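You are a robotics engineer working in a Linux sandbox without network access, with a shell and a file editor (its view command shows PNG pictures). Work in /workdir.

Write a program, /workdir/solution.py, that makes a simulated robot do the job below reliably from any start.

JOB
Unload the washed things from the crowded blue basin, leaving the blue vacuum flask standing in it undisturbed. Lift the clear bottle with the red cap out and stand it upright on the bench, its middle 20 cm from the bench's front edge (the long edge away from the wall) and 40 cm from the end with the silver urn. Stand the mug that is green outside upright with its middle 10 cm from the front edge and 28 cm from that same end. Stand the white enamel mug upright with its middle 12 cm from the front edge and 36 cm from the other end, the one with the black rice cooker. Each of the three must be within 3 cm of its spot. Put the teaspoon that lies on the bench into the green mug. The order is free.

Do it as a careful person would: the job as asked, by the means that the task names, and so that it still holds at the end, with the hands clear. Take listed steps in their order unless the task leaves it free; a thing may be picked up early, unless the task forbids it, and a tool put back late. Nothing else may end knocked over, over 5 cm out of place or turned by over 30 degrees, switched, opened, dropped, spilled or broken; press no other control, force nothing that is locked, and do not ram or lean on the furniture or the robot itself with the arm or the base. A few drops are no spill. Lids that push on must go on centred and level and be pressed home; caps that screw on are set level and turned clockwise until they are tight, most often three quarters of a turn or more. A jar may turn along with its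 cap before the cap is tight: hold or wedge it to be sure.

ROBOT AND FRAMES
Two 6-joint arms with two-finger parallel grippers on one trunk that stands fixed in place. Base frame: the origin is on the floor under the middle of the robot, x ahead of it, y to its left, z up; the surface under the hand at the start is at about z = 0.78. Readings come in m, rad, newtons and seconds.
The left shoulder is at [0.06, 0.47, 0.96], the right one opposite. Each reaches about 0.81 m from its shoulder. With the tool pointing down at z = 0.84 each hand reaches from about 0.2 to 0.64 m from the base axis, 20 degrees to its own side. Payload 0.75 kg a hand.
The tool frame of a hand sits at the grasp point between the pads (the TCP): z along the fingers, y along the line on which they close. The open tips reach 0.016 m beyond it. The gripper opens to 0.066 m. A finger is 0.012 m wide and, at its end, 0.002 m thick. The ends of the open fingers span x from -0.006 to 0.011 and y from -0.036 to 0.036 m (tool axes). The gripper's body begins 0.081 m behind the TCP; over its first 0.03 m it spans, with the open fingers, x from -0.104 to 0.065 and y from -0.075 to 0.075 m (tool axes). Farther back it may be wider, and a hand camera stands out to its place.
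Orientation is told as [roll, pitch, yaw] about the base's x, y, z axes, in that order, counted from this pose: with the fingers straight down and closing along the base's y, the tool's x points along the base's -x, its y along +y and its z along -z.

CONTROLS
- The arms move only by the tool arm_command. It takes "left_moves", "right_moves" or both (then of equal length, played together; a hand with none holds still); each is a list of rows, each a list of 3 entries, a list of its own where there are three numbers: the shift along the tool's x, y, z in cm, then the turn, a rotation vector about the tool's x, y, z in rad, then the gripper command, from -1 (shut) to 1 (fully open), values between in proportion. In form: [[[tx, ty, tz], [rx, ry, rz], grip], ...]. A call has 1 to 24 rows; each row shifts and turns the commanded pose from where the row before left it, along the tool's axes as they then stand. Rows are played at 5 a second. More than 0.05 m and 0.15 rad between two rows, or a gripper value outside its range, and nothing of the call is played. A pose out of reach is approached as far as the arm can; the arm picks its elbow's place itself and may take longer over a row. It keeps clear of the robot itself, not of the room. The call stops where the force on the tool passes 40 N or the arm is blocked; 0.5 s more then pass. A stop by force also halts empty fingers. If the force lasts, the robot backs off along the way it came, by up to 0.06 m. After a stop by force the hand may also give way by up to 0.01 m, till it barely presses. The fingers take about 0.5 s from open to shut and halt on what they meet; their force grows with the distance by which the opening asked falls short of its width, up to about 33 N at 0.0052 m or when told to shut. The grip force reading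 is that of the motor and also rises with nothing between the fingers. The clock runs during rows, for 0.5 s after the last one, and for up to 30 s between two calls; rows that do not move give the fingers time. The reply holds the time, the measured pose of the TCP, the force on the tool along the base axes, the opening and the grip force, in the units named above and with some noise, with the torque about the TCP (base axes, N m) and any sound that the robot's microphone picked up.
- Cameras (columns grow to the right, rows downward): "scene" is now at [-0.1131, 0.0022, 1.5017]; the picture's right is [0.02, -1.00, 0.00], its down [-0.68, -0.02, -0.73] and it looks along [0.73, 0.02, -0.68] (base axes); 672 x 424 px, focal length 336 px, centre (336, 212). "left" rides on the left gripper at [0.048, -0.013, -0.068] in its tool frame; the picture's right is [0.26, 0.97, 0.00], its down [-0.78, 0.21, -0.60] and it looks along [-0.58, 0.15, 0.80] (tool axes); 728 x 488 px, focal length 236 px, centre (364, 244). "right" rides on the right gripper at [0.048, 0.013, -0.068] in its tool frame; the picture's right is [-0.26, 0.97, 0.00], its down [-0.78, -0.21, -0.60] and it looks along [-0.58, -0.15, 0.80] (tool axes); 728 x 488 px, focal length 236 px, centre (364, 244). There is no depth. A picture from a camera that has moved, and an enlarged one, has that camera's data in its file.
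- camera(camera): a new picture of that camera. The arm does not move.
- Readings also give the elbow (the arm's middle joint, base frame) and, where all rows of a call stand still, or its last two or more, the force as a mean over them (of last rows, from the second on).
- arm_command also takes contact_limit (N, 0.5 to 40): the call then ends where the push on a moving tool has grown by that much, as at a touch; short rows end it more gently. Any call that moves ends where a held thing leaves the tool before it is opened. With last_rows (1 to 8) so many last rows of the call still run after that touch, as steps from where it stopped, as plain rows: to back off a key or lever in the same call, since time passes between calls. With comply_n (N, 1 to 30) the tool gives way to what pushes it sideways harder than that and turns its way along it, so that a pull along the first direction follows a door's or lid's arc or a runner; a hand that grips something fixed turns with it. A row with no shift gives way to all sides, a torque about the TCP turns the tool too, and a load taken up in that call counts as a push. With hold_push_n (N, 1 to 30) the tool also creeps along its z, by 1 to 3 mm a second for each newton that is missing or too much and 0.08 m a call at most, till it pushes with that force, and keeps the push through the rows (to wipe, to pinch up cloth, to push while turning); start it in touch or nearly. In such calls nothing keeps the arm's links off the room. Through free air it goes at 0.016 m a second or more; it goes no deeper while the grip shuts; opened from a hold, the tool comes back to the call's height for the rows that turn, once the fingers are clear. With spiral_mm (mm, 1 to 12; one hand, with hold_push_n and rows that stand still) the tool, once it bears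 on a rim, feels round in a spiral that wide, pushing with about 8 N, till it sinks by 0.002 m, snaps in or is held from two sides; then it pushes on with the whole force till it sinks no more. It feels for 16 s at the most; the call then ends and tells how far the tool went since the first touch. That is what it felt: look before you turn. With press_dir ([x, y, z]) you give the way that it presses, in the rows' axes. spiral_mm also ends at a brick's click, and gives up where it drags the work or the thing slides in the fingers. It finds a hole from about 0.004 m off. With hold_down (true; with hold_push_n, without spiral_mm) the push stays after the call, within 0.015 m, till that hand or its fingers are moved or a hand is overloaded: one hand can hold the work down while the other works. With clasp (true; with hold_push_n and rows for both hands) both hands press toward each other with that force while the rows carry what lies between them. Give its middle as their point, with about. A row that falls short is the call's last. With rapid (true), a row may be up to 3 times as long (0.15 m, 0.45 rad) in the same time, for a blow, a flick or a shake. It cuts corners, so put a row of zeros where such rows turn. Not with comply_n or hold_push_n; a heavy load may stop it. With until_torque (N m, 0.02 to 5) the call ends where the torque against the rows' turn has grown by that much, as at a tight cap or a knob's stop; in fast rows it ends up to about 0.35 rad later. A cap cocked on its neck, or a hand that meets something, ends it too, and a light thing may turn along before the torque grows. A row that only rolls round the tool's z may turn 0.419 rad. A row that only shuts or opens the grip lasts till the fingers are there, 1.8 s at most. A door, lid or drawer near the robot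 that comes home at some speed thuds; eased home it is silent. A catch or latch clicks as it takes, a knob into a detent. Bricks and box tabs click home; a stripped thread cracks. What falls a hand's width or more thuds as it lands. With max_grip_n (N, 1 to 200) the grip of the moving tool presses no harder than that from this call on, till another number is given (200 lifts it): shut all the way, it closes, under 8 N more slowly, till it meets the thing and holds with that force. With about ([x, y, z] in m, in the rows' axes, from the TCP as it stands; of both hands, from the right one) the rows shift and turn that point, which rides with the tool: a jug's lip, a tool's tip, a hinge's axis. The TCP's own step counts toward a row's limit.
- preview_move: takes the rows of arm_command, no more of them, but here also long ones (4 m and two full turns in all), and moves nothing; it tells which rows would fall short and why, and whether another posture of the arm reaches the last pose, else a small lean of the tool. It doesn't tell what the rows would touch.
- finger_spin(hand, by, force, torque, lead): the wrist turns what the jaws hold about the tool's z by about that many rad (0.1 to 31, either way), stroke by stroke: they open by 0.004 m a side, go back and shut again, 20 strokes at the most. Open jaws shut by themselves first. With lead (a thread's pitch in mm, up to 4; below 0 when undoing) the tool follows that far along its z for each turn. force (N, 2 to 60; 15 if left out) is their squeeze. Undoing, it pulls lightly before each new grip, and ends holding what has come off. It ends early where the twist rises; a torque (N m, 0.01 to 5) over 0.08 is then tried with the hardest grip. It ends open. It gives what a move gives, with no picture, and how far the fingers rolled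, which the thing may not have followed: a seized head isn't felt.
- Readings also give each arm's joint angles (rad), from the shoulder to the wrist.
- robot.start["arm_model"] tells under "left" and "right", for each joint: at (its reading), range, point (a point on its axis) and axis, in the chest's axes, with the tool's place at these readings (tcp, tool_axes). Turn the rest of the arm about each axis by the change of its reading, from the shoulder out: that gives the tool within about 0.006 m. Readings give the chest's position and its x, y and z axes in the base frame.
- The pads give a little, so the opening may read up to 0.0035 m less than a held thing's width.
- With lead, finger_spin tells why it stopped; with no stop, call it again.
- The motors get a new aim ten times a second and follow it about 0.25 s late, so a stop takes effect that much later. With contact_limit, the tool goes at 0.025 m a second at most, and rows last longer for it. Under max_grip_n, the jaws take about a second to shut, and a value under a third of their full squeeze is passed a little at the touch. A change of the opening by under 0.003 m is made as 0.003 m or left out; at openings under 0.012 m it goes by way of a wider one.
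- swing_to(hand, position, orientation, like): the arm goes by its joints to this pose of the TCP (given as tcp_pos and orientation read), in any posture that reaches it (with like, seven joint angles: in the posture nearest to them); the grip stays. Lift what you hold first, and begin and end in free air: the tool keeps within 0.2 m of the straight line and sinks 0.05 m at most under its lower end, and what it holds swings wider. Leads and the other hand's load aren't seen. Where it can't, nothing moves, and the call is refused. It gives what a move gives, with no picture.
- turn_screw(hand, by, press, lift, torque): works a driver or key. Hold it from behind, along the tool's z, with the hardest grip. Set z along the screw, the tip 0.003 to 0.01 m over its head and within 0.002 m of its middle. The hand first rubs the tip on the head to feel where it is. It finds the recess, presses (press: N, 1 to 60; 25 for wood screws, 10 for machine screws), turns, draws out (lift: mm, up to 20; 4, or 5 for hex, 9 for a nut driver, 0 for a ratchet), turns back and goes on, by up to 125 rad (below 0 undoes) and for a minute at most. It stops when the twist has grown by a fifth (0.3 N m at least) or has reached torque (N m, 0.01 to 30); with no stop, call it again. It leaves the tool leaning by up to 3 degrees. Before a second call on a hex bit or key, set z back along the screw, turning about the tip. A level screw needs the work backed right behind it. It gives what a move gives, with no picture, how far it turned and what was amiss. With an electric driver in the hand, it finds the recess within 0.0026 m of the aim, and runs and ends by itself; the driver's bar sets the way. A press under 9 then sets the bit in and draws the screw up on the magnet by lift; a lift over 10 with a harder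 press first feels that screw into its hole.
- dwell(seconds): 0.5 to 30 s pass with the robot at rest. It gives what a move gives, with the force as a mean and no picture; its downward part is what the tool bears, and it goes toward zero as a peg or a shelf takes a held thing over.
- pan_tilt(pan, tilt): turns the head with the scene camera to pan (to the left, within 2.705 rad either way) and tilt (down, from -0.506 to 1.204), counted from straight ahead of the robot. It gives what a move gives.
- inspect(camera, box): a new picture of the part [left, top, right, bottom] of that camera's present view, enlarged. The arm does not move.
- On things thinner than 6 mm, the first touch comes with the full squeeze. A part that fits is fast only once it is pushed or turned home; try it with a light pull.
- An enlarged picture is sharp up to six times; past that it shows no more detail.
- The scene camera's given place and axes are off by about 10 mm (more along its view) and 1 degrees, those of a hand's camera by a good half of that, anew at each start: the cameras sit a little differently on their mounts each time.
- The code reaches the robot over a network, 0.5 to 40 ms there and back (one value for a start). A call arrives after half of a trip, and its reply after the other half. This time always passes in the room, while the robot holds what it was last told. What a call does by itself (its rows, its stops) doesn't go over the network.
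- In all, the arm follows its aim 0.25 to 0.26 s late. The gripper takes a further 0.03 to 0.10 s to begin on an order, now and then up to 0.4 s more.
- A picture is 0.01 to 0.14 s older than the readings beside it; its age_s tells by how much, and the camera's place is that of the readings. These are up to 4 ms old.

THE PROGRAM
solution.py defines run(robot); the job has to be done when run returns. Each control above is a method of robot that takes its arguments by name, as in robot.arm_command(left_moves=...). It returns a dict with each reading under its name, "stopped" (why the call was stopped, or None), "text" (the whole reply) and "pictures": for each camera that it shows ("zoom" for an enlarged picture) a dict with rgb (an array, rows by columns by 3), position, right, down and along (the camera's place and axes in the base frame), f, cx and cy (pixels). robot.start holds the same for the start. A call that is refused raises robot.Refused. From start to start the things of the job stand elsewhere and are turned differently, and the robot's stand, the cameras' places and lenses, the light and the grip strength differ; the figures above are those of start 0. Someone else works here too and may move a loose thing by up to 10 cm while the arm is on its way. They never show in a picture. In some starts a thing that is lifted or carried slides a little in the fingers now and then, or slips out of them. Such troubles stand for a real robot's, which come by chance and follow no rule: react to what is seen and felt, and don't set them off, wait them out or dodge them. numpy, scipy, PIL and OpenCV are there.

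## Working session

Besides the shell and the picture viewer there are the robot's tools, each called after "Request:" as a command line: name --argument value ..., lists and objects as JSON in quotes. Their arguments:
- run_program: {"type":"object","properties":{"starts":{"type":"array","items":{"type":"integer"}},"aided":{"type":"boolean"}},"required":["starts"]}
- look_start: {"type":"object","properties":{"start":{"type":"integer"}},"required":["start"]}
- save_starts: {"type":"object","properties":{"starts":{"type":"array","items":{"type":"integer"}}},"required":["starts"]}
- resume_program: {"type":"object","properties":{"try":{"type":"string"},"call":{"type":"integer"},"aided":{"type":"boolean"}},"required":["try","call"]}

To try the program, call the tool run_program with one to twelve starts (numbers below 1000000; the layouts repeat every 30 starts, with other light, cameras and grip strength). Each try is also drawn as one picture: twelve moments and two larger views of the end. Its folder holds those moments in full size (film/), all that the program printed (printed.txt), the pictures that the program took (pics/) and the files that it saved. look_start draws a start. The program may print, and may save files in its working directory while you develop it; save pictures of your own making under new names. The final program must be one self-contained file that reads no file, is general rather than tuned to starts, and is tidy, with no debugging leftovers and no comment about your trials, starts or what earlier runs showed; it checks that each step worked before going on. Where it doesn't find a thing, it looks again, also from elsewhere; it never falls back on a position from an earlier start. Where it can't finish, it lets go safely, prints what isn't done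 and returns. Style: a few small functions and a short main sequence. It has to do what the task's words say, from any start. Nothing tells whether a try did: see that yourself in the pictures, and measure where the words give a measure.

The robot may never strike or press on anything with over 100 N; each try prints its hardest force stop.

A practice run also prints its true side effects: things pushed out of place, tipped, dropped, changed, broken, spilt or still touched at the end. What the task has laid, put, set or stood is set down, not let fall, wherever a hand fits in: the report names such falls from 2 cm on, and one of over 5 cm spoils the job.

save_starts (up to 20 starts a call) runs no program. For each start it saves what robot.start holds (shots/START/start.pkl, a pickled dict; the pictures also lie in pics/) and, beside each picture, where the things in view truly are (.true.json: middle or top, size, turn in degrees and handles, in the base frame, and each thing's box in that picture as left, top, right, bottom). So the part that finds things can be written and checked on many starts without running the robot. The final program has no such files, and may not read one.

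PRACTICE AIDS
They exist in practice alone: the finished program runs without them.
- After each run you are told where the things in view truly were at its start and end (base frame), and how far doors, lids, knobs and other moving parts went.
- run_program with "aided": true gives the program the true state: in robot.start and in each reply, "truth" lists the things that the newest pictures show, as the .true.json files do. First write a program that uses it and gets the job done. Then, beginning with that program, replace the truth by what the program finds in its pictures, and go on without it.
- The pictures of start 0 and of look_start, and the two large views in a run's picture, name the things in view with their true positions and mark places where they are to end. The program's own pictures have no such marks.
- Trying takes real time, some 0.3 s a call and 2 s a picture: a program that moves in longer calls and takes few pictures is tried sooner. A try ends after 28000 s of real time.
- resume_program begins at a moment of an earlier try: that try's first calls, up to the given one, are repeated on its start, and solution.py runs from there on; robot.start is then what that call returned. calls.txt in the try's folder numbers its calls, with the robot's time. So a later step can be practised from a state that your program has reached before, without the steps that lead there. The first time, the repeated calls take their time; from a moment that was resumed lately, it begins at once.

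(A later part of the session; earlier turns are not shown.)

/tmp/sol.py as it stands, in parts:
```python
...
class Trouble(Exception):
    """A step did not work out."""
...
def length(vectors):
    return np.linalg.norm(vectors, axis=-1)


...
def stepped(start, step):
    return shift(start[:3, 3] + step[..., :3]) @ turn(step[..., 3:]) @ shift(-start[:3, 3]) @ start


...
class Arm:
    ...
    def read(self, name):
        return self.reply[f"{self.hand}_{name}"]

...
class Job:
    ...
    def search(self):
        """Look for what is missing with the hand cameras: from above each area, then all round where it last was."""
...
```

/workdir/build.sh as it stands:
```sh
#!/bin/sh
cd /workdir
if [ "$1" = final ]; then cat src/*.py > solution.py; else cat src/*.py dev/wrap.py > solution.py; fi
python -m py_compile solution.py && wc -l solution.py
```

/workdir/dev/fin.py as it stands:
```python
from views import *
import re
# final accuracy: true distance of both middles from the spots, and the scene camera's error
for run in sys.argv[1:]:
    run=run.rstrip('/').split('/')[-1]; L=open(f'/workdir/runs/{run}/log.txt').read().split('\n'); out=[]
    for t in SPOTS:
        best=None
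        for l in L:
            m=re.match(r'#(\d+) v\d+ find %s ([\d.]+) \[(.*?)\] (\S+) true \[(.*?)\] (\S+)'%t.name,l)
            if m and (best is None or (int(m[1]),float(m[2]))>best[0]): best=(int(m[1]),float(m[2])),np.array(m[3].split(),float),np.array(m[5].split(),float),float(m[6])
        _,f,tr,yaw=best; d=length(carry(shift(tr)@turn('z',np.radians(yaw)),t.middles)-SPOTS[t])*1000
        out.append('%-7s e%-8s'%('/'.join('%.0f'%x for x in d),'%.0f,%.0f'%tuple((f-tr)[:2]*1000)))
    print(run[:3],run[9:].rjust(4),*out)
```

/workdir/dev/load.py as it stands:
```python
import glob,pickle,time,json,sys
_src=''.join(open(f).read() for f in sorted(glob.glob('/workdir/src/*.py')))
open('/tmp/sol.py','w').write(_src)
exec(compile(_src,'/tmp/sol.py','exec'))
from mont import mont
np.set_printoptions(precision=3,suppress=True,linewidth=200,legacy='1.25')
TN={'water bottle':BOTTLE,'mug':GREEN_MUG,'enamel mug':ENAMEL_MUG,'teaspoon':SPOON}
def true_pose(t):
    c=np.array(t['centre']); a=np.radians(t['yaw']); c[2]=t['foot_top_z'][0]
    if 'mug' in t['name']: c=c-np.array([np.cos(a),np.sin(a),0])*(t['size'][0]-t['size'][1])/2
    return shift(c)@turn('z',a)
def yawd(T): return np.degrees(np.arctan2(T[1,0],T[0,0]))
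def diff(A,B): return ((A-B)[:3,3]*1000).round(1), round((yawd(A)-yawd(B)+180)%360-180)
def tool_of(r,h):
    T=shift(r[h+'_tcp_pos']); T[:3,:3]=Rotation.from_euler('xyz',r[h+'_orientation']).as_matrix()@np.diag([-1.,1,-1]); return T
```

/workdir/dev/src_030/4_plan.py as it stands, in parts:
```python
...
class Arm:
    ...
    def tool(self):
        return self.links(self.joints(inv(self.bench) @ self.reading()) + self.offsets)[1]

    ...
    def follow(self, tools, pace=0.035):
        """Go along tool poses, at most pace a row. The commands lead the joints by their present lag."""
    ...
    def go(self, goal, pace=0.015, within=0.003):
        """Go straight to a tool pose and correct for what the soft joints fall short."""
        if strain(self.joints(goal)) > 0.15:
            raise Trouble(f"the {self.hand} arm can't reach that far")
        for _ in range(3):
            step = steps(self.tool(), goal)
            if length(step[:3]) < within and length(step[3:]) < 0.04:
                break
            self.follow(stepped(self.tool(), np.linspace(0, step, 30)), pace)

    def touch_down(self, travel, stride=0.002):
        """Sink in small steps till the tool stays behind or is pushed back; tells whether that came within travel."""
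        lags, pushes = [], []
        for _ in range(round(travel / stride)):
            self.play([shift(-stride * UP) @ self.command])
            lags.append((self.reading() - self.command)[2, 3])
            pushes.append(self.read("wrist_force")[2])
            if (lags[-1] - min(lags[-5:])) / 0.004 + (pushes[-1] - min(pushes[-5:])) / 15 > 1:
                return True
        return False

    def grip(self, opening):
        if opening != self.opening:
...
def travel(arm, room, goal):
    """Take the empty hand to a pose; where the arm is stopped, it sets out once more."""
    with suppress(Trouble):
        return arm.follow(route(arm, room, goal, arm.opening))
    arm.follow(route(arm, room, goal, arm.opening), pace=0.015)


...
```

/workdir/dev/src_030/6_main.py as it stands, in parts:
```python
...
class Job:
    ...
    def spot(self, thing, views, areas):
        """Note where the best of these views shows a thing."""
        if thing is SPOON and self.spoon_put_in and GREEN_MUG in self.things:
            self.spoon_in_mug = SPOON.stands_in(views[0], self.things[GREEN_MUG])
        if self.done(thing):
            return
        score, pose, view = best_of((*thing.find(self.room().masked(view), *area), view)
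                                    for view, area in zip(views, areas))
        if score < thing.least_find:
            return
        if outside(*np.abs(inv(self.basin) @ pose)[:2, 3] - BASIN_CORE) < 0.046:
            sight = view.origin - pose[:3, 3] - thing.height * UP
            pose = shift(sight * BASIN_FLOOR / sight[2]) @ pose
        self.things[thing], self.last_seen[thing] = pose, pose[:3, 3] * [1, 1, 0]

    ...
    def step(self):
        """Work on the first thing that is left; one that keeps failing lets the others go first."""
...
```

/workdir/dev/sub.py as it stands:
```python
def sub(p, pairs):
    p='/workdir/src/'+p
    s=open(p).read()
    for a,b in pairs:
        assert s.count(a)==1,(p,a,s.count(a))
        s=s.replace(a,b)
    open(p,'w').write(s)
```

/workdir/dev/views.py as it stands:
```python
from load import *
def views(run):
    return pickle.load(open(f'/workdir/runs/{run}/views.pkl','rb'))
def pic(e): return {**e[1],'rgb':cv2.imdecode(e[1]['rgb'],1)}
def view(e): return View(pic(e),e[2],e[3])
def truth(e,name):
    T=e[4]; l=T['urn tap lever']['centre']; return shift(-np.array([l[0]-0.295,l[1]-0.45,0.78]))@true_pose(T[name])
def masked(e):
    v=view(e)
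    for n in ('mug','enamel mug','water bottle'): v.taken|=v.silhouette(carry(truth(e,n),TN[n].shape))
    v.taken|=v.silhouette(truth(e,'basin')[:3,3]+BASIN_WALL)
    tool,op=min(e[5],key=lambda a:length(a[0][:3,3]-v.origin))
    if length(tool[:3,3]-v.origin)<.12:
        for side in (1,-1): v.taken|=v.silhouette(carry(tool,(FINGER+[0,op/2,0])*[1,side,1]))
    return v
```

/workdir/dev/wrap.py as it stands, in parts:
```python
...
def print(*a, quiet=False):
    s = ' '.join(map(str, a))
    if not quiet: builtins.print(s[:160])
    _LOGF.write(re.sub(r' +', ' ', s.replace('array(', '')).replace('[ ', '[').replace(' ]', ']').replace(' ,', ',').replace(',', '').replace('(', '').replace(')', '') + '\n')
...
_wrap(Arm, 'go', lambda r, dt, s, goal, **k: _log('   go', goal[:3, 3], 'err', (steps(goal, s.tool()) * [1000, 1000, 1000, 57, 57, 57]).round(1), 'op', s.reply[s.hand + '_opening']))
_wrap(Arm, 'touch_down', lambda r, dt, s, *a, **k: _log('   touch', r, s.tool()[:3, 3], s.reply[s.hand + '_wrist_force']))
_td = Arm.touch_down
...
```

```bash
cd /workdir; for s in 137 147 135 133 121; do echo == $s; awk '/MOVE bottle/{p=1} p&&/ go | touch |steps|grip|MOVE|find bottle/{print} /find bottle/&&p{exit}' runs/031_start$s/log.txt | tail -10 | cut -c1-130; done
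```

```text
== 137
#126 grip 0.066 0.0658 [3.4 -0.9 -5.1]
#128 go [0.11 0.11 0.248] err [0.2 -0.4 -0.4 0. 0.3 -0.5] op 0.0658
#131 go [0.126 0.084 0.227] err [0. -1.2 0.3 -0. 0. -0.2] op 0.0658
#133 go [0.14 0.06 0.207] err [-0.4 -1.6 -1.2 -0.1 -0.1 0.1] op 0.0658
#134 go [0.139 0.061 0.208] err [-0. -2.4 -1.7 -0.1 -0.1 0.1] op 0.0658
#135 grip 0 0.0297 [-11.8 9.6 0.9]
#138 grip 0.066 0.0661 [1.4 -1.3 1.9]
#139 go [0.126 0.083 0.274] err [0.7 -0.7 -7.2 0.4 0.8 -0.1] op 0.0661
#140 go [0.111 0.108 0.293] err [-0.7 1.8 0.5 0.2 -0.1 -0.] op 0.0661
#144 v64 find bottle 0.93 [0.142 0.057 0.] 0 true [0.138 0.056 0.004] 180.0 0
== 147
#108 go [0.13 0.057 0.215] err [-0.6 -1.7 -7. 0.6 0.3 -0.2] op 0.0307
#110 go [0.129 0.056 0.238] err [0.6 2.1 0.5 0.1 0.2 0.2] op 0.0307
#113 go [0.199 0.25 0.244] err [-0.3 0.7 -2.3 -0.1 0.6 0.4] op 0.0307
#115 go [0.199 0.25 0.216] err [-0.7 -1.2 -0.1 0.2 -0.1 -0.1] op 0.0307
#122 touch True [0.198 0.251 0.205] [0.4 -1.2 3.6]
#122 steps ['214.3/0' '211.1/1' '209.7/2' '207.7/2' '206.4/1' '205.2/2' '204.9/4']
#123 grip 0.066 0.0659 [3.3 -2.9 4.0]
#124 go [0.17 0.256 0.226] err [0.3 -1.8 -2.8 -0. 0.7 0.1] op 0.0659
#125 go [0.142 0.261 0.245] err [0.1 -0.9 2.1 -0.4 -0.1 -0.3] op 0.0659
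#130 v48 find bottle 0.88 [0.213 0.251 0.] 0 true [0.212 0.249 0.] -150.0 0
== 135
#113 go [0.131 0.054 0.217] err [2.8 0.2 -6.9 0.6 -0.4 0.2] op 0.0283
#115 go [0.134 0.054 0.24] err [2.4 -0.1 -0.5 0.2 0.1 0.2] op 0.0283
#118 go [0.199 0.251 0.244] err [-1.7 -0.3 -0. 0.4 0.1 -0.2] op 0.0283
#119 go [0.199 0.251 0.216] err [1.6 0.5 0.3 -0.2 -0.1 0.4] op 0.0283
#126 touch True [0.201 0.252 0.205] [1.1 -0.5 4.0]
#126 steps ['213.4/1' '211.9/1' '208.9/2' '207.3/2' '204.3/1' '204.3/2' '204.5/4']
#127 grip 0.066 0.0661 [-1.2 1.7 -0.3]
#128 go [0.183 0.278 0.221] err [-0.2 -3. 2.1 0.1 -0.2 -0.5] op 0.0661
#129 go [0.165 0.302 0.238] err [0.3 1.1 1.4 -0.3 -0.2 0.] op 0.0661
#133 v48 find bottle 0.95 [0.209 0.245 0.] 0 true [0.208 0.244 0.] -164.0 0
== 133
#104 go [0.12 0.166 0.248] err [-1.2 -0.7 -5. 0.6 0.4 -0.3] op 0.066
#108 go [0.131 0.135 0.227] err [-0.6 0.6 -2.2 0.3 0.3 -0.] op 0.066
#110 go [0.139 0.111 0.208] err [-0.6 -0.4 -0.2 -0. 0.2 0.3] op 0.066
#112 go [0.141 0.107 0.21] err [-0.1 0.3 -0.8 0.2 -0.2 -0.1] op 0.066
#113 grip 0 0.0294 [-2.8 4.9 3.1]
#115 go [0.141 0.106 0.239] err [-0.7 -0. -0.2 0. 0.1 -0.] op 0.0294
#117 grip 0.066 0.0658 [-3.8 4.1 -1.9]
#118 go [0.124 0.138 0.325] err [0.8 -1.1 -6. 0.1 0.4 -0.1] op 0.0658
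#119 go [0.115 0.165 0.344] err [-0.7 1.9 0.6 0.4 0.2 -0.] op 0.0658
#123 v49 find bottle 0.9 [0.143 0.104 0.] 0 true [0.139 0.104 0.004] 176.0 0
== 121
#107 grip 0 0.0288 [-5.4 12.5 0.4]
#109 go [0.118 0.082 0.239] err [-0.2 -1.3 1.4 0.1 -0.4 -0.3] op 0.0288
#112 go [0.199 0.25 0.244] err [1.9 1. 1.3 -0.2 -0.2 -0.4] op 0.0288
#115 go [0.199 0.25 0.216] err [0.5 0.1 -1.3 0. -0.2 0.] op 0.0288
#118 touch True [0.2 0.251 0.214] [7.7 -11.1 -4.2]
#118 steps ['214.6/-6' '214.1/-5' '214.4/-4']
#119 grip 0.066 0.066 [6.6 -6.5 -5.7]
#120 go [0.171 0.255 0.237] err [1.1 0.5 0.3 -0.4 0.2 0.1] op 0.066
#121 go [0.143 0.261 0.256] err [-0.6 -0.5 1.5 -0.2 -0.2 0.1] op 0.066
#126 v48 find bottle 0.82 [0.202 0.253 0.] 0 true [0.201 0.251 0.] -150.0 0
```

```bash
cd /workdir; cat > dev/td.py <<'E'
import glob,re,sys,numpy as np,collections
R=collections.defaultdict(list)
for p in sorted(sum((glob.glob(a+'/log.txt') for a in sys.argv[1:]),[])):
    L=open(p).read().split('\n'); thing=None
    for i,l in enumerate(L):
        m=re.search(r'MOVE (\w+)',l)
        if m: thing=m[1]
        m=re.search(r'touch (\w+) \[(.*?)\]',l)
        if m and ' go ' in L[i-1]:
            g=re.search(r'go \[(.*?)\].* op (\S+)',L[i-1]); z0=float(g[1].split()[2]); z=float(m[2].split()[2]); held=not(thing=='teaspoon' and float(g[2])>.014)
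            R[thing,held].append((round((z-z0)*1000+(12 if held else 8)),p.split('/')[-2][1:].replace('_start','s'),L[i+1].split('steps')[-1].replace("'",'')))
for k,v in R.items():
    v.sort(reverse=True); print(k,len(v),sorted(collections.Counter(x[0] for x in v).items()))
    for x in v[:4]: print('    ',*x)
E
python dev/td.py runs/02[3-9]* runs/03*
```

```text
('teaspoon', False) 70 [(-2, 3), (-1, 13), (0, 18), (1, 15), (2, 9), (3, 2), (4, 3), (5, 2), (6, 2), (7, 1), (8, 2)]
     8 27s92  [22.4/8 22.3/11 22.5/15]
     8 25s84  [25.3/-2 25.0/2 25.2/7]
     7 29s65  [21.1/10 20.9/13 21.1/14]
     6 25s93  [22.4/5 21.5/7 21.4/12]
('teaspoon', True) 26 [(-2, 2), (-1, 2), (0, 4), (1, 4), (2, 4), (3, 2), (4, 3), (5, 3), (6, 2)]
     6 29s65  [24.6/6 22.7/7 20.9/8 20.4/10 20.2/12]
     6 27s92  [25.9/5 23.4/6 22.4/6 21.1/8 21.0/10]
     5 25s93  [26.0/6 23.9/5 21.1/6 19.8/6 19.7/10 19.7/12]
     5 23s82  [25.7/5 24.2/5 22.3/7 22.2/11]
('bottle', True) 43 [(-2, 1), (-1, 7), (0, 10), (1, 10), (2, 4), (3, 1), (5, 1), (6, 1), (7, 1), (8, 1), (9, 2), (10, 2), (11, 2)]
     11 31s122  [212.9/-11 213.6/-9 214.5/-8]
     11 23s79  [215.3/-6 215.0/-5 214.9/-4]
     10 31s121  [214.6/-6 214.1/-5 214.4/-4]
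     10 25s69  [214.7/-6 214.3/-5 213.3/-4 213.8/-4]
('green', True) 42 [(-3, 1), (-2, 3), (-1, 5), (0, 2), (1, 6), (2, 6), (3, 4), (4, 4), (5, 5), (6, 2), (7, 2), (11, 1), (21, 1)]
     21 31s122  [110.3/31 110.3/32 110.1/34]
     11 23s79  [101.4/7 100.6/11 100.1/14]
     7 31s148  [99.9/4 97.7/4 96.8/6 96.4/8 95.9/9]
     7 27s92  [100.6/4 98.7/4 96.6/4 96.5/7 95.8/11]
('enamel', True) 44 [(-4, 1), (-2, 1), (-1, 3), (0, 4), (1, 2), (2, 3), (3, 7), (4, 4), (5, 4), (6, 4), (7, 4), (8, 3), (9, 2), (10, 1), (11, 1)]
     11 31s123  [85.9/12 85.5/14 85.3/17]
     10 25s88  [84.5/7 84.0/9 83.6/12]
     9 25s78  [85.2/7 84.8/8 84.0/11 83.1/11]
     9 25s65  [86.3/-2 85.6/2 85.0/3 83.3/3]
```

```bash
cd /workdir; cat >> dev/td.py <<'E'
for k,v in R.items():
    print(k,' '.join('%d:%s'%(x[0],x[2].split('/')[-1].strip('] ')) for x in v))
E
python dev/td.py runs/02[3-9]* runs/03* | tail -5; python dev/td.py runs/02[3-9]* runs/03* >/dev/null; sed -n '/^#212 /,/^#226/p' runs/031_start122/log.txt | cut -c1-140; grep "^#230 .*green" runs/031_start122/log.txt
```

```text
('teaspoon', False) 8:15 8:7 7:14 6:12 6:20 5:14 5:10 4:12 4:15 4:12 3:16 3:14 2:14 2:15 2:14 2:14 2:15 2:15 2:12 2:18 2:13 1:11 1:12 1:14 1:11 1:22 1:13 1:15 1:17 1:19 1:19 1:17 1:18 1:20 1:12 1:14 0:13 0:13 0:13 0:18 0:16 0:10 0:20 0:14 0:16 0:18 0:20 0:15 0:14 0:21 0:18 0:16 0:20 0:13 -1:15 -1:16 -1:12 -1:19 -1:16 -1:13 -1:13 -1:13 -1:14 -1:11 -1:22 -1:15 -1:13 -2:17 -2:16 -2:12
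('teaspoon', True) 6:12 6:10 5:12 5:11 5:12 4:13 4:11 4:13 3:12 3:15 2:10 2:15 2:10 2:18 1:15 1:12 1:11 1:16 0:10 0:14 0:15 0:21 -1:16 -1:29 -2:11 -2:24
('bottle', True) 11:-8 11:-4 10:-4 10:-4 9:-7 9:6 8:4 7:2 6:6 5:4 3:5 2:5 2:4 2:5 2:3 1:4 1:4 1:4 1:4 1:3 1:4 1:4 1:5 1:4 1:4 0:4 0:5 0:3 0:4 0:3 0:7 0:4 0:4 0:5 0:4 -1:5 -1:4 -1:4 -1:4 -1:4 -1:5 -1:4 -2:6
('green', True) 21:34 11:14 7:9 7:11 6:8 6:9 5:9 5:8 5:11 5:13 5:9 4:10 4:8 4:10 4:10 3:8 3:10 3:8 3:12 2:7 2:11 2:7 2:12 2:9 2:10 1:18 1:12 1:9 1:11 1:11 1:14 0:12 0:11 -1:11 -1:15 -1:11 -1:13 -1:11 -2:12 -2:10 -2:9 -3:10
('enamel', True) 11:17 10:12 9:11 9:3 8:11 8:10 8:10 7:11 7:10 7:10 7:9 6:11 6:9 6:9 6:12 5:12 5:10 5:9 5:12 4:11 4:12 4:10 4:10 3:13 3:9 3:12 3:12 3:11 3:9 3:9 2:11 2:12 2:9 1:12 1:12 0:10 0:12 0:9 0:11 -1:9 -1:8 -1:10 -2:11 -4:10
#212 grip 0 0.0067 [3.2 -3.6 3.8]
#213 go [0.162 0.052 0.101] err [0.7 2.1 -8.5 1. 0.1 -0.3] op 0.0065
#214 go [0.163 0.054 0.117] err [-3.7 -1. -1.9 0. 0.8 0.] op 0.0077
#214 route M 1.06 gap 0.019 strain 0.00 top 0.31 cpu 1.4
#217 go [0.086 0.34 0.129] err [-0.4 -1. 0.5 -0.2 -0.2 -0.5] op 0.0036
#220 go [0.086 0.34 0.101] err [1.7 -4.3 9.3 -0.8 -1.1 -0.4] op 0.0034
#223 touch True [0.088 0.336 0.11] [-6.8 -5.4 34.0]
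#223 steps ['110.3/31' '110.3/32' '110.1/34']
#223 PUT green mug
#224 grip 0.036 0.0364 [1.3 -2.8 7.6]
#225 go [0.079 0.348 0.121] err [-0.6 1.3 -5.7 0.3 0.6 0.4] op 0.0364
#226 go [0.057 0.35 0.159] err [1. 0.5 1.4 -0.1 -0.3 0.3] op 0.0364
#230 v71 find green mug 0.93 [0.089 0.374 0.] -32 true [0.088 0.374 0.] -33.0 0
```

```bash
cd /workdir; sed -n 216,222p runs/031_start122/calls.txt | cut -c1-250
```

```text
216 497.3 s arm_command
217 498.2 s arm_command
218 499.6 s arm_command
219 500.6 s arm_command
220 501.5 s arm_command
221 502.2 s arm_command
222 502.9 s arm_command
```

```bash
cd /workdir/dev; python - <<'E'
from sub import sub
sub('4_plan.py',[
('''        """Go straight to a tool pose and correct for what the soft joints fall short."""''','''        """Go straight to a tool pose and correct for what the soft joints fall short, unless it lands on something."""'''),
('''            self.follow(stepped(self.tool(), np.linspace(0, step, 30)), pace)
''','''            self.follow(stepped(self.tool(), np.linspace(0, step, 30)), pace)
            if step[2] < 0 and self.read("wrist_force")[2] > 15:
                break
'''),
('''        """Sink in small steps till the tool stays behind or is pushed back; tells whether that came within travel."""''','''        """Sink in small steps till the tool stays behind and is pushed back; tells whether that came within travel."""'''),
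('''            if (lags[-1] - min(lags[-5:])) / 0.004 + (pushes[-1] - min(pushes[-5:])) / 15 > 1:''','''            if pushes[-1] > 4 and (lags[-1] - min(lags[-5:])) / 0.004 + (pushes[-1] - min(pushes[-5:])) / 15 > 1:'''),
])
sub('6_main.py',[('''        if score < thing.least_find:
            return
''','''        if score < thing.least_find or any(length((pose - other)[:2, 3]) < 0.03 for other in self.things.values()):
            return
''')])
E
grep -n "touch_down" ../src/*.py; awk 'length>120{print FILENAME": "FNR}' ../src/*.py
```

```text
../src/4_plan.py:123:    def touch_down(self, travel, stride=0.002):
../src/6_main.py:200:            arm.touch_down(0.022)
../src/6_main.py:224:            arm.touch_down(0.045)
../src/6_main.py:244:            attempt(arm.touch_down, 0.3)
```

```bash
cd /workdir/dev; python - <<'E'
from sub import sub
sub('4_plan.py',[
('''till the tool stays behind and is pushed back; tells whether that came within travel."""''','''till the tool stays behind and is pushed back."""'''),
('''                return True
        return False

    def grip''','''                return
        raise Trouble(f"the {self.hand} hand feels nothing under it")

    def grip''')])
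E
sed -i "s/_log('   touch', r,/_log('   touch', True,/" wrap.py; cd ..; ./build.sh
```

```text
1310 solution.py
```

Request:
run_program --starts '[158]' --aided true

```text
start 158: the program ran to its end; ended at 517 s after 262 calls; force stops 0; side effects: none; picture: runs/032_start158/film.png
truly, at the start (base frame, m): water bottle middle [0.465, 0.064, 0.889], turned 180.0 degrees; tea bench top [0.635, -0.05, 0.78], turned -90.0 degrees; mug middle [0.565, 0.036, 0.831], turned -90.0 degrees; enamel mug middle [0.47, -0.076, 0.824], turned 90.0 degrees; teaspoon middle [0.354, 0.287, 0.787], turned -99.0 degrees; vacuum flask middle [0.575, -0.096, 0.91], turned -180.0 degrees; flask cup middle [0.575, -0.096, 1.016], turned 180.0 degrees; basin middle [0.52, -0.021, 0.855], turned -90.0 degrees; urn tap lever middle [0.62, 0.4, 0.953], turned to 0.0 degrees (shut 0.0, open 60.0)
truly, at the end (base frame, m): water bottle middle [0.521, 0.211, 0.885], turned -180.0 degrees; tea bench top [0.635, -0.05, 0.78], turned -90.0 degrees; mug middle [0.425, 0.308, 0.827], turned -77.0 degrees; enamel mug middle [0.451, -0.327, 0.82], turned 56.0 degrees; teaspoon middle [0.437, 0.341, 0.851], turned -142.0 degrees; vacuum flask middle [0.575, -0.096, 0.91], turned -180.0 degrees; urn tap lever middle [0.62, 0.4, 0.953], turned to 0.0 degrees (shut 0.0, open 60.0); urn lid middle [0.776, 0.4, 1.187], turned -90.0 degrees
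truly, parts that move: urn tap lever turns from 0 (shut) to 60 (open) degrees: 0 at the start, 0 to 0 on the way, 0 at the end; urn heat dial turns from 180 (shut) to 0 (open) degrees: 180 at the start, 180 to 180 on the way, 180 at the end; rice cooker heat dial turns from 210 (shut) to 0 (open) degrees: 210 at the start, 210 to 210 on the way, 210 at the end
```

Request:
run_program --starts '[151,154,156,159,161,164,166,167,169,170,174,176]' --aided true

```text
start 151: the program ran to its end; ended at 478 s after 214 calls; force stops 0; side effects: none; picture: runs/033_start151/film.png
truly, at the start (base frame, m): water bottle middle [0.339, 0.035, 0.889], turned 180.0 degrees; tea bench top [0.535, -0.05, 0.78], turned -90.0 degrees; mug middle [0.439, 0.007, 0.831], turned -90.0 degrees; enamel mug middle [0.344, -0.105, 0.824], turned 90.0 degrees; teaspoon middle [0.291, 0.172, 0.787], turned -10.0 degrees; vacuum flask middle [0.449, -0.125, 0.91], turned -180.0 degrees; flask cup middle [0.449, -0.125, 1.016], turned 180.0 degrees; basin middle [0.394, -0.05, 0.855], turned -90.0 degrees; urn tap lever middle [0.52, 0.4, 0.953], turned to 0.0 degrees (shut 0.0, open 60.0)
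truly, at the end (base frame, m): water bottle middle [0.433, 0.196, 0.885], turned -150.0 degrees; tea bench top [0.535, -0.05, 0.78], turned -90.0 degrees; mug middle [0.333, 0.317, 0.827], turned -38.0 degrees; enamel mug middle [0.353, -0.335, 0.82], turned 3.0 degrees; teaspoon middle [0.311, 0.309, 0.85], turned 63.0 degrees; vacuum flask middle [0.449, -0.125, 0.91], turned 180.0 degrees; urn lid middle [0.676, 0.4, 1.187], turned -90.0 degrees; urn tap lever middle [0.52, 0.4, 0.953], turned to 0.0 degrees (shut 0.0, open 60.0); rice cooker lid middle [0.648, -0.5, 0.995], turned -90.0 degrees; flask cup middle [0.449, -0.125, 1.016], turned 180.0 degrees
truly, parts that move: urn tap lever turns from 0 (shut) to 60 (open) degrees: 0 at the start, 0 to 0 on the way, 0 at the end; urn heat dial turns from 180 (shut) to 0 (open) degrees: 180 at the start, 180 to 180 on the way, 180 at the end; rice cooker heat dial turns from 210 (shut) to 0 (open) degrees: 210 at the start, 210 to 210 on the way, 210 at the end

start 154: the program ran to its end; ended at 550 s after 257 calls; force stops 0; side effects: none; picture: runs/033_start154/film.png
truly, at the start (base frame, m): water bottle middle [0.386, 0.085, 0.889], turned 180.0 degrees; tea bench top [0.585, 0.0, 0.78], turned -90.0 degrees; mug middle [0.486, 0.057, 0.831], turned -90.0 degrees; enamel mug middle [0.391, -0.055, 0.824], turned 90.0 degrees; teaspoon middle [0.327, 0.219, 0.787], turned 179.0 degrees; vacuum flask middle [0.496, -0.075, 0.91], turned 180.0 degrees; flask cup middle [0.496, -0.075, 1.016], turned 180.0 degrees; basin middle [0.441, 0.0, 0.855], turned -90.0 degrees; urn tap lever middle [0.57, 0.45, 0.953], turned to 0.0 degrees (shut 0.0, open 60.0)
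truly, at the end (base frame, m): water bottle middle [0.472, 0.251, 0.885], turned -180.0 degrees; tea bench top [0.585, 0.0, 0.78], turned -90.0 degrees; mug middle [0.377, 0.36, 0.827], turned -77.0 degrees; enamel mug middle [0.407, -0.29, 0.82], turned -29.0 degrees; teaspoon middle [0.368, 0.355, 0.851], turned 66.0 degrees; vacuum flask middle [0.496, -0.075, 0.91], turned 180.0 degrees; urn lid middle [0.726, 0.45, 1.187], turned -90.0 degrees; urn tap lever middle [0.57, 0.45, 0.953], turned to 0.0 degrees (shut 0.0, open 60.0); rice cooker lid middle [0.698, -0.45, 0.995], turned -90.0 degrees
truly, parts that move: urn tap lever turns from 0 (shut) to 60 (open) degrees: 0 at the start, 0 to 0 on the way, 0 at the end; urn heat dial turns from 180 (shut) to 0 (open) degrees: 180 at the start, 180 to 180 on the way, 180 at the end; rice cooker heat dial turns from 210 (shut) to 0 (open) degrees: 210 at the start, 210 to 210 on the way, 210 at the end

start 156: the program ran to its end; ended at 591 s after 274 calls; force stops 0; side effects: none; picture: runs/033_start156/film.png
truly, at the start (base frame, m): water bottle middle [0.415, 0.01, 0.889], turned 180.0 degrees; tea bench top [0.585, -0.05, 0.78], turned -90.0 degrees; mug middle [0.515, -0.018, 0.831], turned -90.0 degrees; enamel mug middle [0.42, -0.13, 0.824], turned 90.0 degrees; teaspoon middle [0.336, 0.188, 0.787], turned -168.0 degrees; vacuum flask middle [0.525, -0.15, 0.91], turned -180.0 degrees; flask cup middle [0.525, -0.15, 1.016], turned 180.0 degrees; basin middle [0.47, -0.075, 0.855], turned -90.0 degrees; urn tap lever middle [0.57, 0.4, 0.953], turned to 0.0 degrees (shut 0.0, open 60.0)
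truly, at the end (base frame, m): water bottle middle [0.481, 0.196, 0.885], turned -151.0 degrees; tea bench top [0.585, -0.05, 0.78], turned -90.0 degrees; mug middle [0.381, 0.311, 0.827], turned -72.0 degrees; enamel mug middle [0.403, -0.338, 0.82], turned -13.0 degrees; teaspoon middle [0.386, 0.347, 0.851], turned -102.0 degrees; vacuum flask middle [0.525, -0.15, 0.91], turned 180.0 degrees; urn lid middle [0.726, 0.4, 1.187], turned -90.0 degrees; urn tap lever middle [0.57, 0.4, 0.953], turned to 0.0 degrees (shut 0.0, open 60.0); flask cup middle [0.525, -0.15, 1.016], turned -180.0 degrees; rice cooker lid middle [0.698, -0.5, 0.995], turned -90.0 degrees
truly, parts that move: urn tap lever turns from 0 (shut) to 60 (open) degrees: 0 at the start, 0 to 0 on the way, 0 at the end; urn heat dial turns from 180 (shut) to 0 (open) degrees: 180 at the start, 180 to 180 on the way, 180 at the end; rice cooker heat dial turns from 210 (shut) to 0 (open) degrees: 210 at the start, 210 to 210 on the way, 210 at the end
the left hand does not see the teaspoon where it was

start 159: the program ran to its end; ended at 614 s after 274 calls; force stops 0; side effects: none; picture: runs/033_start159/film.png
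truly, at the start (base frame, m): water bottle middle [0.465, 0.107, 0.889], turned 180.0 degrees; tea bench top [0.635, 0.0, 0.78], turned -90.0 degrees; mug middle [0.565, 0.079, 0.831], turned -90.0 degrees; enamel mug middle [0.47, -0.033, 0.824], turned 90.0 degrees; teaspoon middle [0.41, 0.262, 0.787], turned 180.0 degrees; vacuum flask middle [0.575, -0.053, 0.91], turned 180.0 degrees; flask cup middle [0.575, -0.053, 1.016], turned 180.0 degrees; basin middle [0.52, 0.022, 0.855], turned -90.0 degrees; urn tap lever middle [0.62, 0.45, 0.953], turned to 0.0 degrees (shut 0.0, open 60.0)
truly, at the end (base frame, m): water bottle middle [0.528, 0.251, 0.885], turned -178.0 degrees; tea bench top [0.635, 0.0, 0.78], turned -90.0 degrees; mug middle [0.428, 0.36, 0.827], turned -73.0 degrees; enamel mug middle [0.441, -0.272, 0.82], turned 79.0 degrees; teaspoon middle [0.435, 0.396, 0.851], turned -119.0 degrees; vacuum flask middle [0.575, -0.053, 0.91], turned 180.0 degrees; urn lid middle [0.776, 0.45, 1.187], turned -90.0 degrees; urn tap lever middle [0.62, 0.45, 0.953], turned to 0.0 degrees (shut 0.0, open 60.0)
truly, parts that move: urn tap lever turns from 0 (shut) to 60 (open) degrees: 0 at the start, 0 to 0 on the way, 0 at the end; urn heat dial turns from 180 (shut) to 0 (open) degrees: 180 at the start, 180 to 180 on the way, 180 at the end; rice cooker heat dial turns from 210 (shut) to 0 (open) degrees: 210 at the start, 210 to 210 on the way, 210 at the end
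the left hand does not see the teaspoon where it was

start 161: the program ran to its end; ended at 671 s after 319 calls; force stops 0; side effects: none; picture: runs/033_start161/film.png
truly, at the start (base frame, m): water bottle middle [0.395, -0.015, 0.889], turned 180.0 degrees; tea bench top [0.585, -0.1, 0.78], turned -90.0 degrees; mug middle [0.495, -0.043, 0.831], turned -90.0 degrees; enamel mug middle [0.4, -0.155, 0.824], turned 90.0 degrees; teaspoon middle [0.356, 0.15, 0.787], turned 31.0 degrees; vacuum flask middle [0.505, -0.175, 0.91], turned -180.0 degrees; flask cup middle [0.505, -0.175, 1.016], turned 180.0 degrees; basin middle [0.45, -0.1, 0.855], turned -90.0 degrees; urn tap lever middle [0.57, 0.35, 0.953], turned to 0.0 degrees (shut 0.0, open 60.0)
truly, at the end (base frame, m): water bottle middle [0.475, 0.145, 0.885], turned -180.0 degrees; tea bench top [0.585, -0.1, 0.78], turned -90.0 degrees; mug middle [0.377, 0.26, 0.827], turned -70.0 degrees; enamel mug middle [0.396, -0.391, 0.82], turned 19.0 degrees; teaspoon middle [0.368, 0.254, 0.851], turned 79.0 degrees; vacuum flask middle [0.505, -0.175, 0.91], turned 180.0 degrees; urn lid middle [0.726, 0.35, 1.187], turned -90.0 degrees; urn tap lever middle [0.57, 0.35, 0.953], turned to 0.0 degrees (shut 0.0, open 60.0); flask cup middle [0.505, -0.175, 1.016], turned 180.0 degrees; rice cooker lid middle [0.698, -0.55, 0.995], turned -90.0 degrees
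truly, parts that move: urn tap lever turns from 0 (shut) to 60 (open) degrees: 0 at the start, 0 to 0 on the way, 0 at the end; urn heat dial turns from 180 (shut) to 0 (open) degrees: 180 at the start, 180 to 180 on the way, 180 at the end; rice cooker heat dial turns from 210 (shut) to 0 (open) degrees: 210 at the start, 210 to 210 on the way, 210 at the end
the left arm stopped in row 1 (left hand): the held thing left the tool; the commanded pose is now the measured one
the teaspoon did not get to its place
the right arm stopped in row 10 (right hand): the held thing left the tool; the commanded pose is now the measured one
the enamel mug did not get to its place

start 164: the program ran to its end; ended at 495 s after 222 calls; force stops 0; side effects: none; picture: runs/033_start164/film.png
truly, at the start (base frame, m): water bottle middle [0.395, 0.035, 0.889], turned 180.0 degrees; tea bench top [0.585, -0.05, 0.78], turned -90.0 degrees; mug middle [0.495, 0.007, 0.831], turned -90.0 degrees; enamel mug middle [0.4, -0.105, 0.824], turned 90.0 degrees; teaspoon middle [0.345, 0.207, 0.787], turned -7.0 degrees; vacuum flask middle [0.505, -0.125, 0.91], turned 180.0 degrees; flask cup middle [0.505, -0.125, 1.016], turned 180.0 degrees; basin middle [0.45, -0.05, 0.855], turned -90.0 degrees; urn tap lever middle [0.57, 0.4, 0.953], turned to 0.0 degrees (shut 0.0, open 60.0); urn heat dial middle [0.617, 0.46, 0.831], turned to 180.0 degrees (shut 180.0, open 0.0); urn lid middle [0.726, 0.4, 1.187], turned -90.0 degrees; water jug middle [0.715, 0.08, 0.885], turned -90.0 degrees
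truly, at the end (base frame, m): water bottle middle [0.478, 0.202, 0.885], turned -165.0 degrees; tea bench top [0.585, -0.05, 0.78], turned -90.0 degrees; mug middle [0.381, 0.314, 0.827], turned -14.0 degrees; enamel mug middle [0.407, -0.336, 0.82], turned -3.0 degrees; teaspoon middle [0.355, 0.3, 0.85], turned 66.0 degrees; vacuum flask middle [0.505, -0.125, 0.91], turned 180.0 degrees; urn lid middle [0.726, 0.4, 1.187], turned -90.0 degrees; urn tap lever middle [0.57, 0.4, 0.953], turned to 0.0 degrees (shut 0.0, open 60.0); rice cooker lid middle [0.698, -0.5, 0.995], turned -90.0 degrees; flask cup middle [0.505, -0.125, 1.016], turned 180.0 degrees
truly, parts that move: urn tap lever turns from 0 (shut) to 60 (open) degrees: 0 at the start, 0 to 0 on the way, 0 at the end; urn heat dial turns from 180 (shut) to 0 (open) degrees: 180 at the start, 180 to 180 on the way, 180 at the end; rice cooker heat dial turns from 210 (shut) to 0 (open) degrees: 210 at the start, 210 to 210 on the way, 210 at the end

start 166: the program ran to its end; ended at 536 s after 257 calls; force stops 0; side effects: none; picture: runs/033_start166/film.png
truly, at the start (base frame, m): water bottle middle [0.465, 0.005, 0.889], turned 180.0 degrees; tea bench top [0.635, -0.1, 0.78], turned -90.0 degrees; mug middle [0.565, -0.023, 0.831], turned -90.0 degrees; enamel mug middle [0.47, -0.135, 0.824], turned 90.0 degrees; teaspoon middle [0.349, 0.211, 0.787], turned -87.0 degrees; vacuum flask middle [0.575, -0.155, 0.91], turned 180.0 degrees; flask cup middle [0.575, -0.155, 1.016], turned 180.0 degrees; basin middle [0.52, -0.08, 0.855], turned -90.0 degrees; urn tap lever middle [0.62, 0.35, 0.953], turned to 0.0 degrees (shut 0.0, open 60.0)
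truly, at the end (base frame, m): water bottle middle [0.532, 0.142, 0.885], turned -179.0 degrees; tea bench top [0.635, -0.1, 0.78], turned -90.0 degrees; mug middle [0.431, 0.265, 0.827], turned -82.0 degrees; enamel mug middle [0.449, -0.397, 0.82], turned -53.0 degrees; teaspoon middle [0.445, 0.3, 0.852], turned -134.0 degrees; vacuum flask middle [0.575, -0.155, 0.91], turned 180.0 degrees; urn lid middle [0.776, 0.35, 1.187], turned -90.0 degrees; urn tap lever middle [0.62, 0.35, 0.953], turned to 0.0 degrees (shut 0.0, open 60.0); flask cup middle [0.575, -0.155, 1.016], turned 180.0 degrees
truly, parts that move: urn tap lever turns from 0 (shut) to 60 (open) degrees: 0 at the start, 0 to 0 on the way, 0 at the end; urn heat dial turns from 180 (shut) to 0 (open) degrees: 180 at the start, 180 to 180 on the way, 180 at the end; rice cooker heat dial turns from 210 (shut) to 0 (open) degrees: 210 at the start, 210 to 210 on the way, 210 at the end

start 167: the program ran to its end; ended at 488 s after 218 calls; force stops 0; side effects: none; picture: runs/033_start167/film.png
truly, at the start (base frame, m): water bottle middle [0.465, 0.06, 0.889], turned 180.0 degrees; tea bench top [0.635, 0.0, 0.78], turned -90.0 degrees; mug middle [0.565, 0.032, 0.831], turned -90.0 degrees; enamel mug middle [0.47, -0.08, 0.824], turned 90.0 degrees; teaspoon middle [0.381, 0.242, 0.787], turned -43.0 degrees; vacuum flask middle [0.575, -0.1, 0.91], turned 180.0 degrees; flask cup middle [0.575, -0.1, 1.016], turned 180.0 degrees; basin middle [0.52, -0.025, 0.855], turned -90.0 degrees; urn tap lever middle [0.62, 0.45, 0.953], turned to 0.0 degrees (shut 0.0, open 60.0)
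truly, at the end (base frame, m): water bottle middle [0.519, 0.251, 0.885], turned -167.0 degrees; tea bench top [0.635, 0.0, 0.78], turned -90.0 degrees; mug middle [0.436, 0.364, 0.827], turned -11.0 degrees; enamel mug middle [0.44, -0.291, 0.82], turned -80.0 degrees; teaspoon middle [0.43, 0.387, 0.852], turned -113.0 degrees; vacuum flask middle [0.575, -0.1, 0.91], turned 180.0 degrees; urn tap lever middle [0.62, 0.45, 0.953], turned to 0.0 degrees (shut 0.0, open 60.0); urn lid middle [0.776, 0.45, 1.187], turned -90.0 degrees
truly, parts that move: urn tap lever turns from 0 (shut) to 60 (open) degrees: 0 at the start, 0 to 0 on the way, 0 at the end; urn heat dial turns from 180 (shut) to 0 (open) degrees: 180 at the start, 180 to 180 on the way, 180 at the end; rice cooker heat dial turns from 210 (shut) to 0 (open) degrees: 210 at the start, 210 to 210 on the way, 210 at the end

start 169: the program ran to its end; ended at 520 s after 228 calls; force stops 0; side effects: none; picture: runs/033_start169/film.png
truly, at the start (base frame, m): water bottle middle [0.415, 0.063, 0.889], turned 180.0 degrees; mug middle [0.515, 0.035, 0.831], turned -90.0 degrees; enamel mug middle [0.42, -0.077, 0.824], turned 90.0 degrees; teaspoon middle [0.363, 0.24, 0.787], turned -12.0 degrees; vacuum flask middle [0.525, -0.097, 0.91], turned 180.0 degrees; flask cup middle [0.525, -0.097, 1.016], turned 180.0 degrees; basin middle [0.47, -0.022, 0.855], turned -90.0 degrees; urn tap lever middle [0.57, 0.45, 0.953], turned to 0.0 degrees (shut 0.0, open 60.0)
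truly, at the end (base frame, m): water bottle middle [0.473, 0.252, 0.885], turned 178.0 degrees; tea bench top [0.585, 0.0, 0.78], turned -90.0 degrees; mug middle [0.378, 0.369, 0.827], turned -23.0 degrees; enamel mug middle [0.409, -0.291, 0.82], turned -21.0 degrees; teaspoon middle [0.356, 0.358, 0.85], turned 69.0 degrees; vacuum flask middle [0.525, -0.097, 0.91], turned 180.0 degrees; urn lid middle [0.726, 0.45, 1.187], turned -90.0 degrees; urn tap lever middle [0.57, 0.45, 0.953], turned to 0.0 degrees (shut 0.0, open 60.0); rice cooker lid middle [0.698, -0.45, 0.995], turned -90.0 degrees
truly, parts that move: urn tap lever turns from 0 (shut) to 60 (open) degrees: 0 at the start, 0 to 0 on the way, 0 at the end; urn heat dial turns from 180 (shut) to 0 (open) degrees: 180 at the start, 180 to 180 on the way, 180 at the end; rice cooker heat dial turns from 210 (shut) to 0 (open) degrees: 210 at the start, 210 to 210 on the way, 210 at the end

start 170: the program ran to its end; ended at 527 s after 230 calls; force stops 0; side effects: none; picture: runs/033_start170/film.png
truly, at the start (base frame, m): water bottle middle [0.415, 0.0, 0.889], turned 180.0 degrees; tea bench top [0.585, -0.05, 0.78], turned -90.0 degrees; mug middle [0.515, -0.028, 0.831], turned -90.0 degrees; enamel mug middle [0.42, -0.14, 0.824], turned 90.0 degrees; teaspoon middle [0.332, 0.183, 0.787], turned -130.0 degrees; vacuum flask middle [0.525, -0.16, 0.91], turned -180.0 degrees; flask cup middle [0.525, -0.16, 1.016], turned 180.0 degrees; basin middle [0.47, -0.085, 0.855], turned -90.0 degrees
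truly, at the end (base frame, m): water bottle middle [0.481, 0.198, 0.885], turned -151.0 degrees; tea bench top [0.585, -0.05, 0.78], turned -90.0 degrees; mug middle [0.381, 0.313, 0.827], turned -13.0 degrees; enamel mug middle [0.381, -0.337, 0.82], turned 138.0 degrees; teaspoon middle [0.376, 0.336, 0.851], turned -115.0 degrees; vacuum flask middle [0.525, -0.16, 0.91], turned -180.0 degrees; urn lid middle [0.726, 0.4, 1.187], turned -90.0 degrees; urn tap lever middle [0.57, 0.4, 0.953], turned to 0.0 degrees (shut 0.0, open 60.0); flask cup middle [0.525, -0.16, 1.016], turned -180.0 degrees; rice cooker lid middle [0.698, -0.5, 0.995], turned -90.0 degrees
truly, parts that move: urn tap lever turns from 0 (shut) to 60 (open) degrees: 0 at the start, 0 to 0 on the way, 0 at the end; urn heat dial turns from 180 (shut) to 0 (open) degrees: 180 at the start, 180 to 180 on the way, 180 at the end; rice cooker heat dial turns from 210 (shut) to 0 (open) degrees: 210 at the start, 210 to 210 on the way, 210 at the end
the right hand does not see the enamel mug where it was

start 174: the program ran to its end; ended at 597 s after 279 calls; force stops 0; side effects: none; picture: runs/033_start174/film.png
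truly, at the start (base frame, m): water bottle middle [0.415, -0.006, 0.889], turned 180.0 degrees; mug middle [0.515, -0.034, 0.831], turned -90.0 degrees; enamel mug middle [0.42, -0.146, 0.824], turned 90.0 degrees; teaspoon middle [0.297, 0.21, 0.787], turned -77.0 degrees; vacuum flask middle [0.525, -0.166, 0.91], turned 180.0 degrees; flask cup middle [0.525, -0.166, 1.016], turned 180.0 degrees; basin middle [0.47, -0.091, 0.855], turned -90.0 degrees; urn tap lever middle [0.57, 0.4, 0.953], turned to 0.0 degrees (shut 0.0, open 60.0)
truly, at the end (base frame, m): water bottle middle [0.477, 0.198, 0.885], turned -151.0 degrees; tea bench top [0.585, -0.05, 0.78], turned -90.0 degrees; mug middle [0.375, 0.315, 0.827], turned -73.0 degrees; enamel mug middle [0.407, -0.341, 0.82], turned -13.0 degrees; teaspoon middle [0.373, 0.311, 0.85], turned 86.0 degrees; vacuum flask middle [0.525, -0.166, 0.91], turned 180.0 degrees; urn lid middle [0.726, 0.4, 1.187], turned -90.0 degrees; urn tap lever middle [0.57, 0.4, 0.953], turned to 0.0 degrees (shut 0.0, open 60.0); flask cup middle [0.525, -0.166, 1.016], turned 180.0 degrees; rice cooker lid middle [0.698, -0.5, 0.995], turned -90.0 degrees
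truly, parts that move: urn tap lever turns from 0 (shut) to 60 (open) degrees: 0 at the start, 0 to 0 on the way, 0 at the end; urn heat dial turns from 180 (shut) to 0 (open) degrees: 180 at the start, 180 to 180 on the way, 180 at the end; rice cooker heat dial turns from 210 (shut) to 0 (open) degrees: 210 at the start, 210 to 210 on the way, 210 at the end
the left hand does not see the teaspoon where it was

start 176: the program ran to its end; ended at 573 s after 262 calls; force stops 0; side effects: none; picture: runs/033_start176/film.png
truly, at the start (base frame, m): water bottle middle [0.329, -0.015, 0.889], turned 180.0 degrees; tea bench top [0.535, -0.1, 0.78], turned -90.0 degrees; mug middle [0.429, -0.043, 0.831], turned -90.0 degrees; enamel mug middle [0.334, -0.155, 0.824], turned 90.0 degrees; teaspoon middle [0.316, 0.129, 0.787], turned 179.0 degrees; vacuum flask middle [0.439, -0.175, 0.91], turned 180.0 degrees; flask cup middle [0.439, -0.175, 1.016], turned 180.0 degrees; basin middle [0.384, -0.1, 0.855], turned -90.0 degrees; urn tap lever middle [0.52, 0.35, 0.953], turned to 0.0 degrees (shut 0.0, open 60.0); water jug middle [0.649, 0.03, 0.885], turned -90.0 degrees
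truly, at the end (base frame, m): water bottle middle [0.425, 0.155, 0.885], turned -165.0 degrees; tea bench top [0.535, -0.1, 0.78], turned -90.0 degrees; mug middle [0.328, 0.259, 0.827], turned -70.0 degrees; enamel mug middle [0.354, -0.397, 0.82], turned -59.0 degrees; teaspoon middle [0.336, 0.293, 0.851], turned -137.0 degrees; vacuum flask middle [0.439, -0.175, 0.91], turned 180.0 degrees; urn lid middle [0.676, 0.35, 1.187], turned -90.0 degrees; urn tap lever middle [0.52, 0.35, 0.953], turned to 0.0 degrees (shut 0.0, open 60.0); flask cup middle [0.439, -0.175, 1.016], turned 180.0 degrees; rice cooker lid middle [0.648, -0.55, 0.995], turned -90.0 degrees
truly, parts that move: urn tap lever turns from 0 (shut) to 60 (open) degrees: 0 at the start, 0 to 0 on the way, 0 at the end; urn heat dial turns from 180 (shut) to 0 (open) degrees: 180 at the start, 180 to 180 on the way, 180 at the end; rice cooker heat dial turns from 210 (shut) to 0 (open) degrees: 210 at the start, 210 to 210 on the way, 210 at the end
the left hand does not see the green mug where it was
```

```bash
cd /workdir; rm -rf dev/src_033; cp -r src dev/src_033; for s in 156 159 170 174 176; do grep -B3 -m1 "does not see" runs/033_start$s/log.txt | grep CLOSE | cut -c1-120;  grep -B30 -m1 "does not see" runs/033_start$s/log.txt | grep MOVE | cut -c1-30; done; python dev/td.py runs/03[23]* | grep -v "^ " | head -5;  python dev/td.py runs/03[23]* | tail -5; cd dev; python fin.py ../runs/03[23]*; python t_bench.py ../runs/03[23]* | cut -c1-28 | tr '\n' ';'
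```

```text
#108 v46 CLOSE teaspoon 0.16 [0.066 0.23 0.] -165 true [0.089 0.168 -0.004] 180.0 18
#102 MOVE teaspoon left cost 0
#110 v46 CLOSE teaspoon 0.13 [0.082 0.248 0.] 174 true [0.109 0.33 -0.001] -168.0 5
#104 MOVE teaspoon left cost 0
#166 v57 CLOSE enamel mug 0.33 [0.188 -0.073 -0.001] 88 true [0.195 -0.026 0.004] 90.0 0
#160 MOVE enamel mug right cos
#108 v46 CLOSE teaspoon 0.13 [0.006 0.258 0.] -78 true [0.089 0.246 0.] -72.0 0
#101 MOVE teaspoon left cost 0
#172 v57 CLOSE green mug 0.29 [0.217 0.071 0.016] -88 true [0.146 0.087 0.004] -89.0 0
#164 MOVE green mug left cost 
('teaspoon', False) 22 [(-1, 2), (0, 7), (1, 9), (2, 1), (6, 2), (7, 1)]
('teaspoon', True) 8 [(-1, 2), (0, 2), (1, 1), (4, 1), (5, 2)]
('bottle', True) 13 [(-1, 1), (0, 4), (1, 3), (2, 2), (3, 1), (4, 1), (7, 1)]
('green', True) 13 [(0, 1), (1, 5), (2, 3), (3, 2), (4, 1), (15, 1)]
('enamel', True) 13 [(-5, 2), (-1, 1), (2, 1), (3, 4), (4, 2), (7, 2), (9, 1)]
('teaspoon', False) 7:18 6:12 6:19 2:11 1:19 1:21 1:15 1:16 1:11 1:26 1:12 1:12 1:15 0:10 0:13 0:12 0:13 0:20 0:13 0:19 -1:20 -1:19
('teaspoon', True) 5:16 5:17 4:14 1:16 0:24 0:15 -1:12 -1:16
('bottle', True) 7:6 4:5 3:4 2:6 2:5 1:6 1:6 1:4 0:5 0:5 0:5 0:4 -1:7
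('green', True) 15:31 4:9 3:11 3:11 2:10 2:11 2:13 1:14 1:8 1:11 1:16 1:13 0:10
('enamel', True) 9:13 7:10 7:12 4:11 4:10 3:10 3:8 3:17 3:11 2:10 -1:12 -5:11 -5:9
032  158 12      e1,1      8/12    e1,-1     3/15    e0,1     
033  151 9       e0,2      11/8    e1,0      9/9     e1,0     
033  154 3       e2,2      9/10    e1,0      8/12    e0,0     
033  156 7       e0,1      9/11    e2,0      10/8    e1,0     
033  159 3       e0,2      9/10    e2,0      7/18    e0,1     
033  161 5       e0,1      9/10    e1,0      15/1    e0,0     
033  164 4       e1,1      12/9    e2,0      6/13    e0,-1    
033  166 11      e1,-1     14/7    e2,0      8/8     e1,-1    
033  167 6       e1,2      8/12    e2,1      17/5    e0,-1    
033  169 3       e2,1      15/4    e2,1      5/14    e0,0     
033  170 6       e1,1      13/9    e2,1      8/14    e-2,1    
033  174 3       e1,3      14/5    e1,0      5/12    e0,1     
033  176 5       e0,1      8/11    e0,0      7/11    e0,0     
158 2 ok  mean 0.23 med 0.12;151 2 ok  mean 0.16 med 0.08;154 2 ok  mean 0.15 med 0.08;156 2 ok  mean 0.22 med 0.11;159 2 ok  mean 0.18 med 0.10;161 2 ok  mean 0.16 med 0.09;164 2 ok  mean 0.23 med 0.12;166 2 ok  mean 0.21 med 0.11;167 2 ok  mean 0.20 med 0.10;169 2 ok  mean 0.19 med 0.11;170 2 ok  mean 0.23 med 0.12;174 2 ok  mean 0.23 med 0.12;176 2 ok  mean 0.20 med 0.10;
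```

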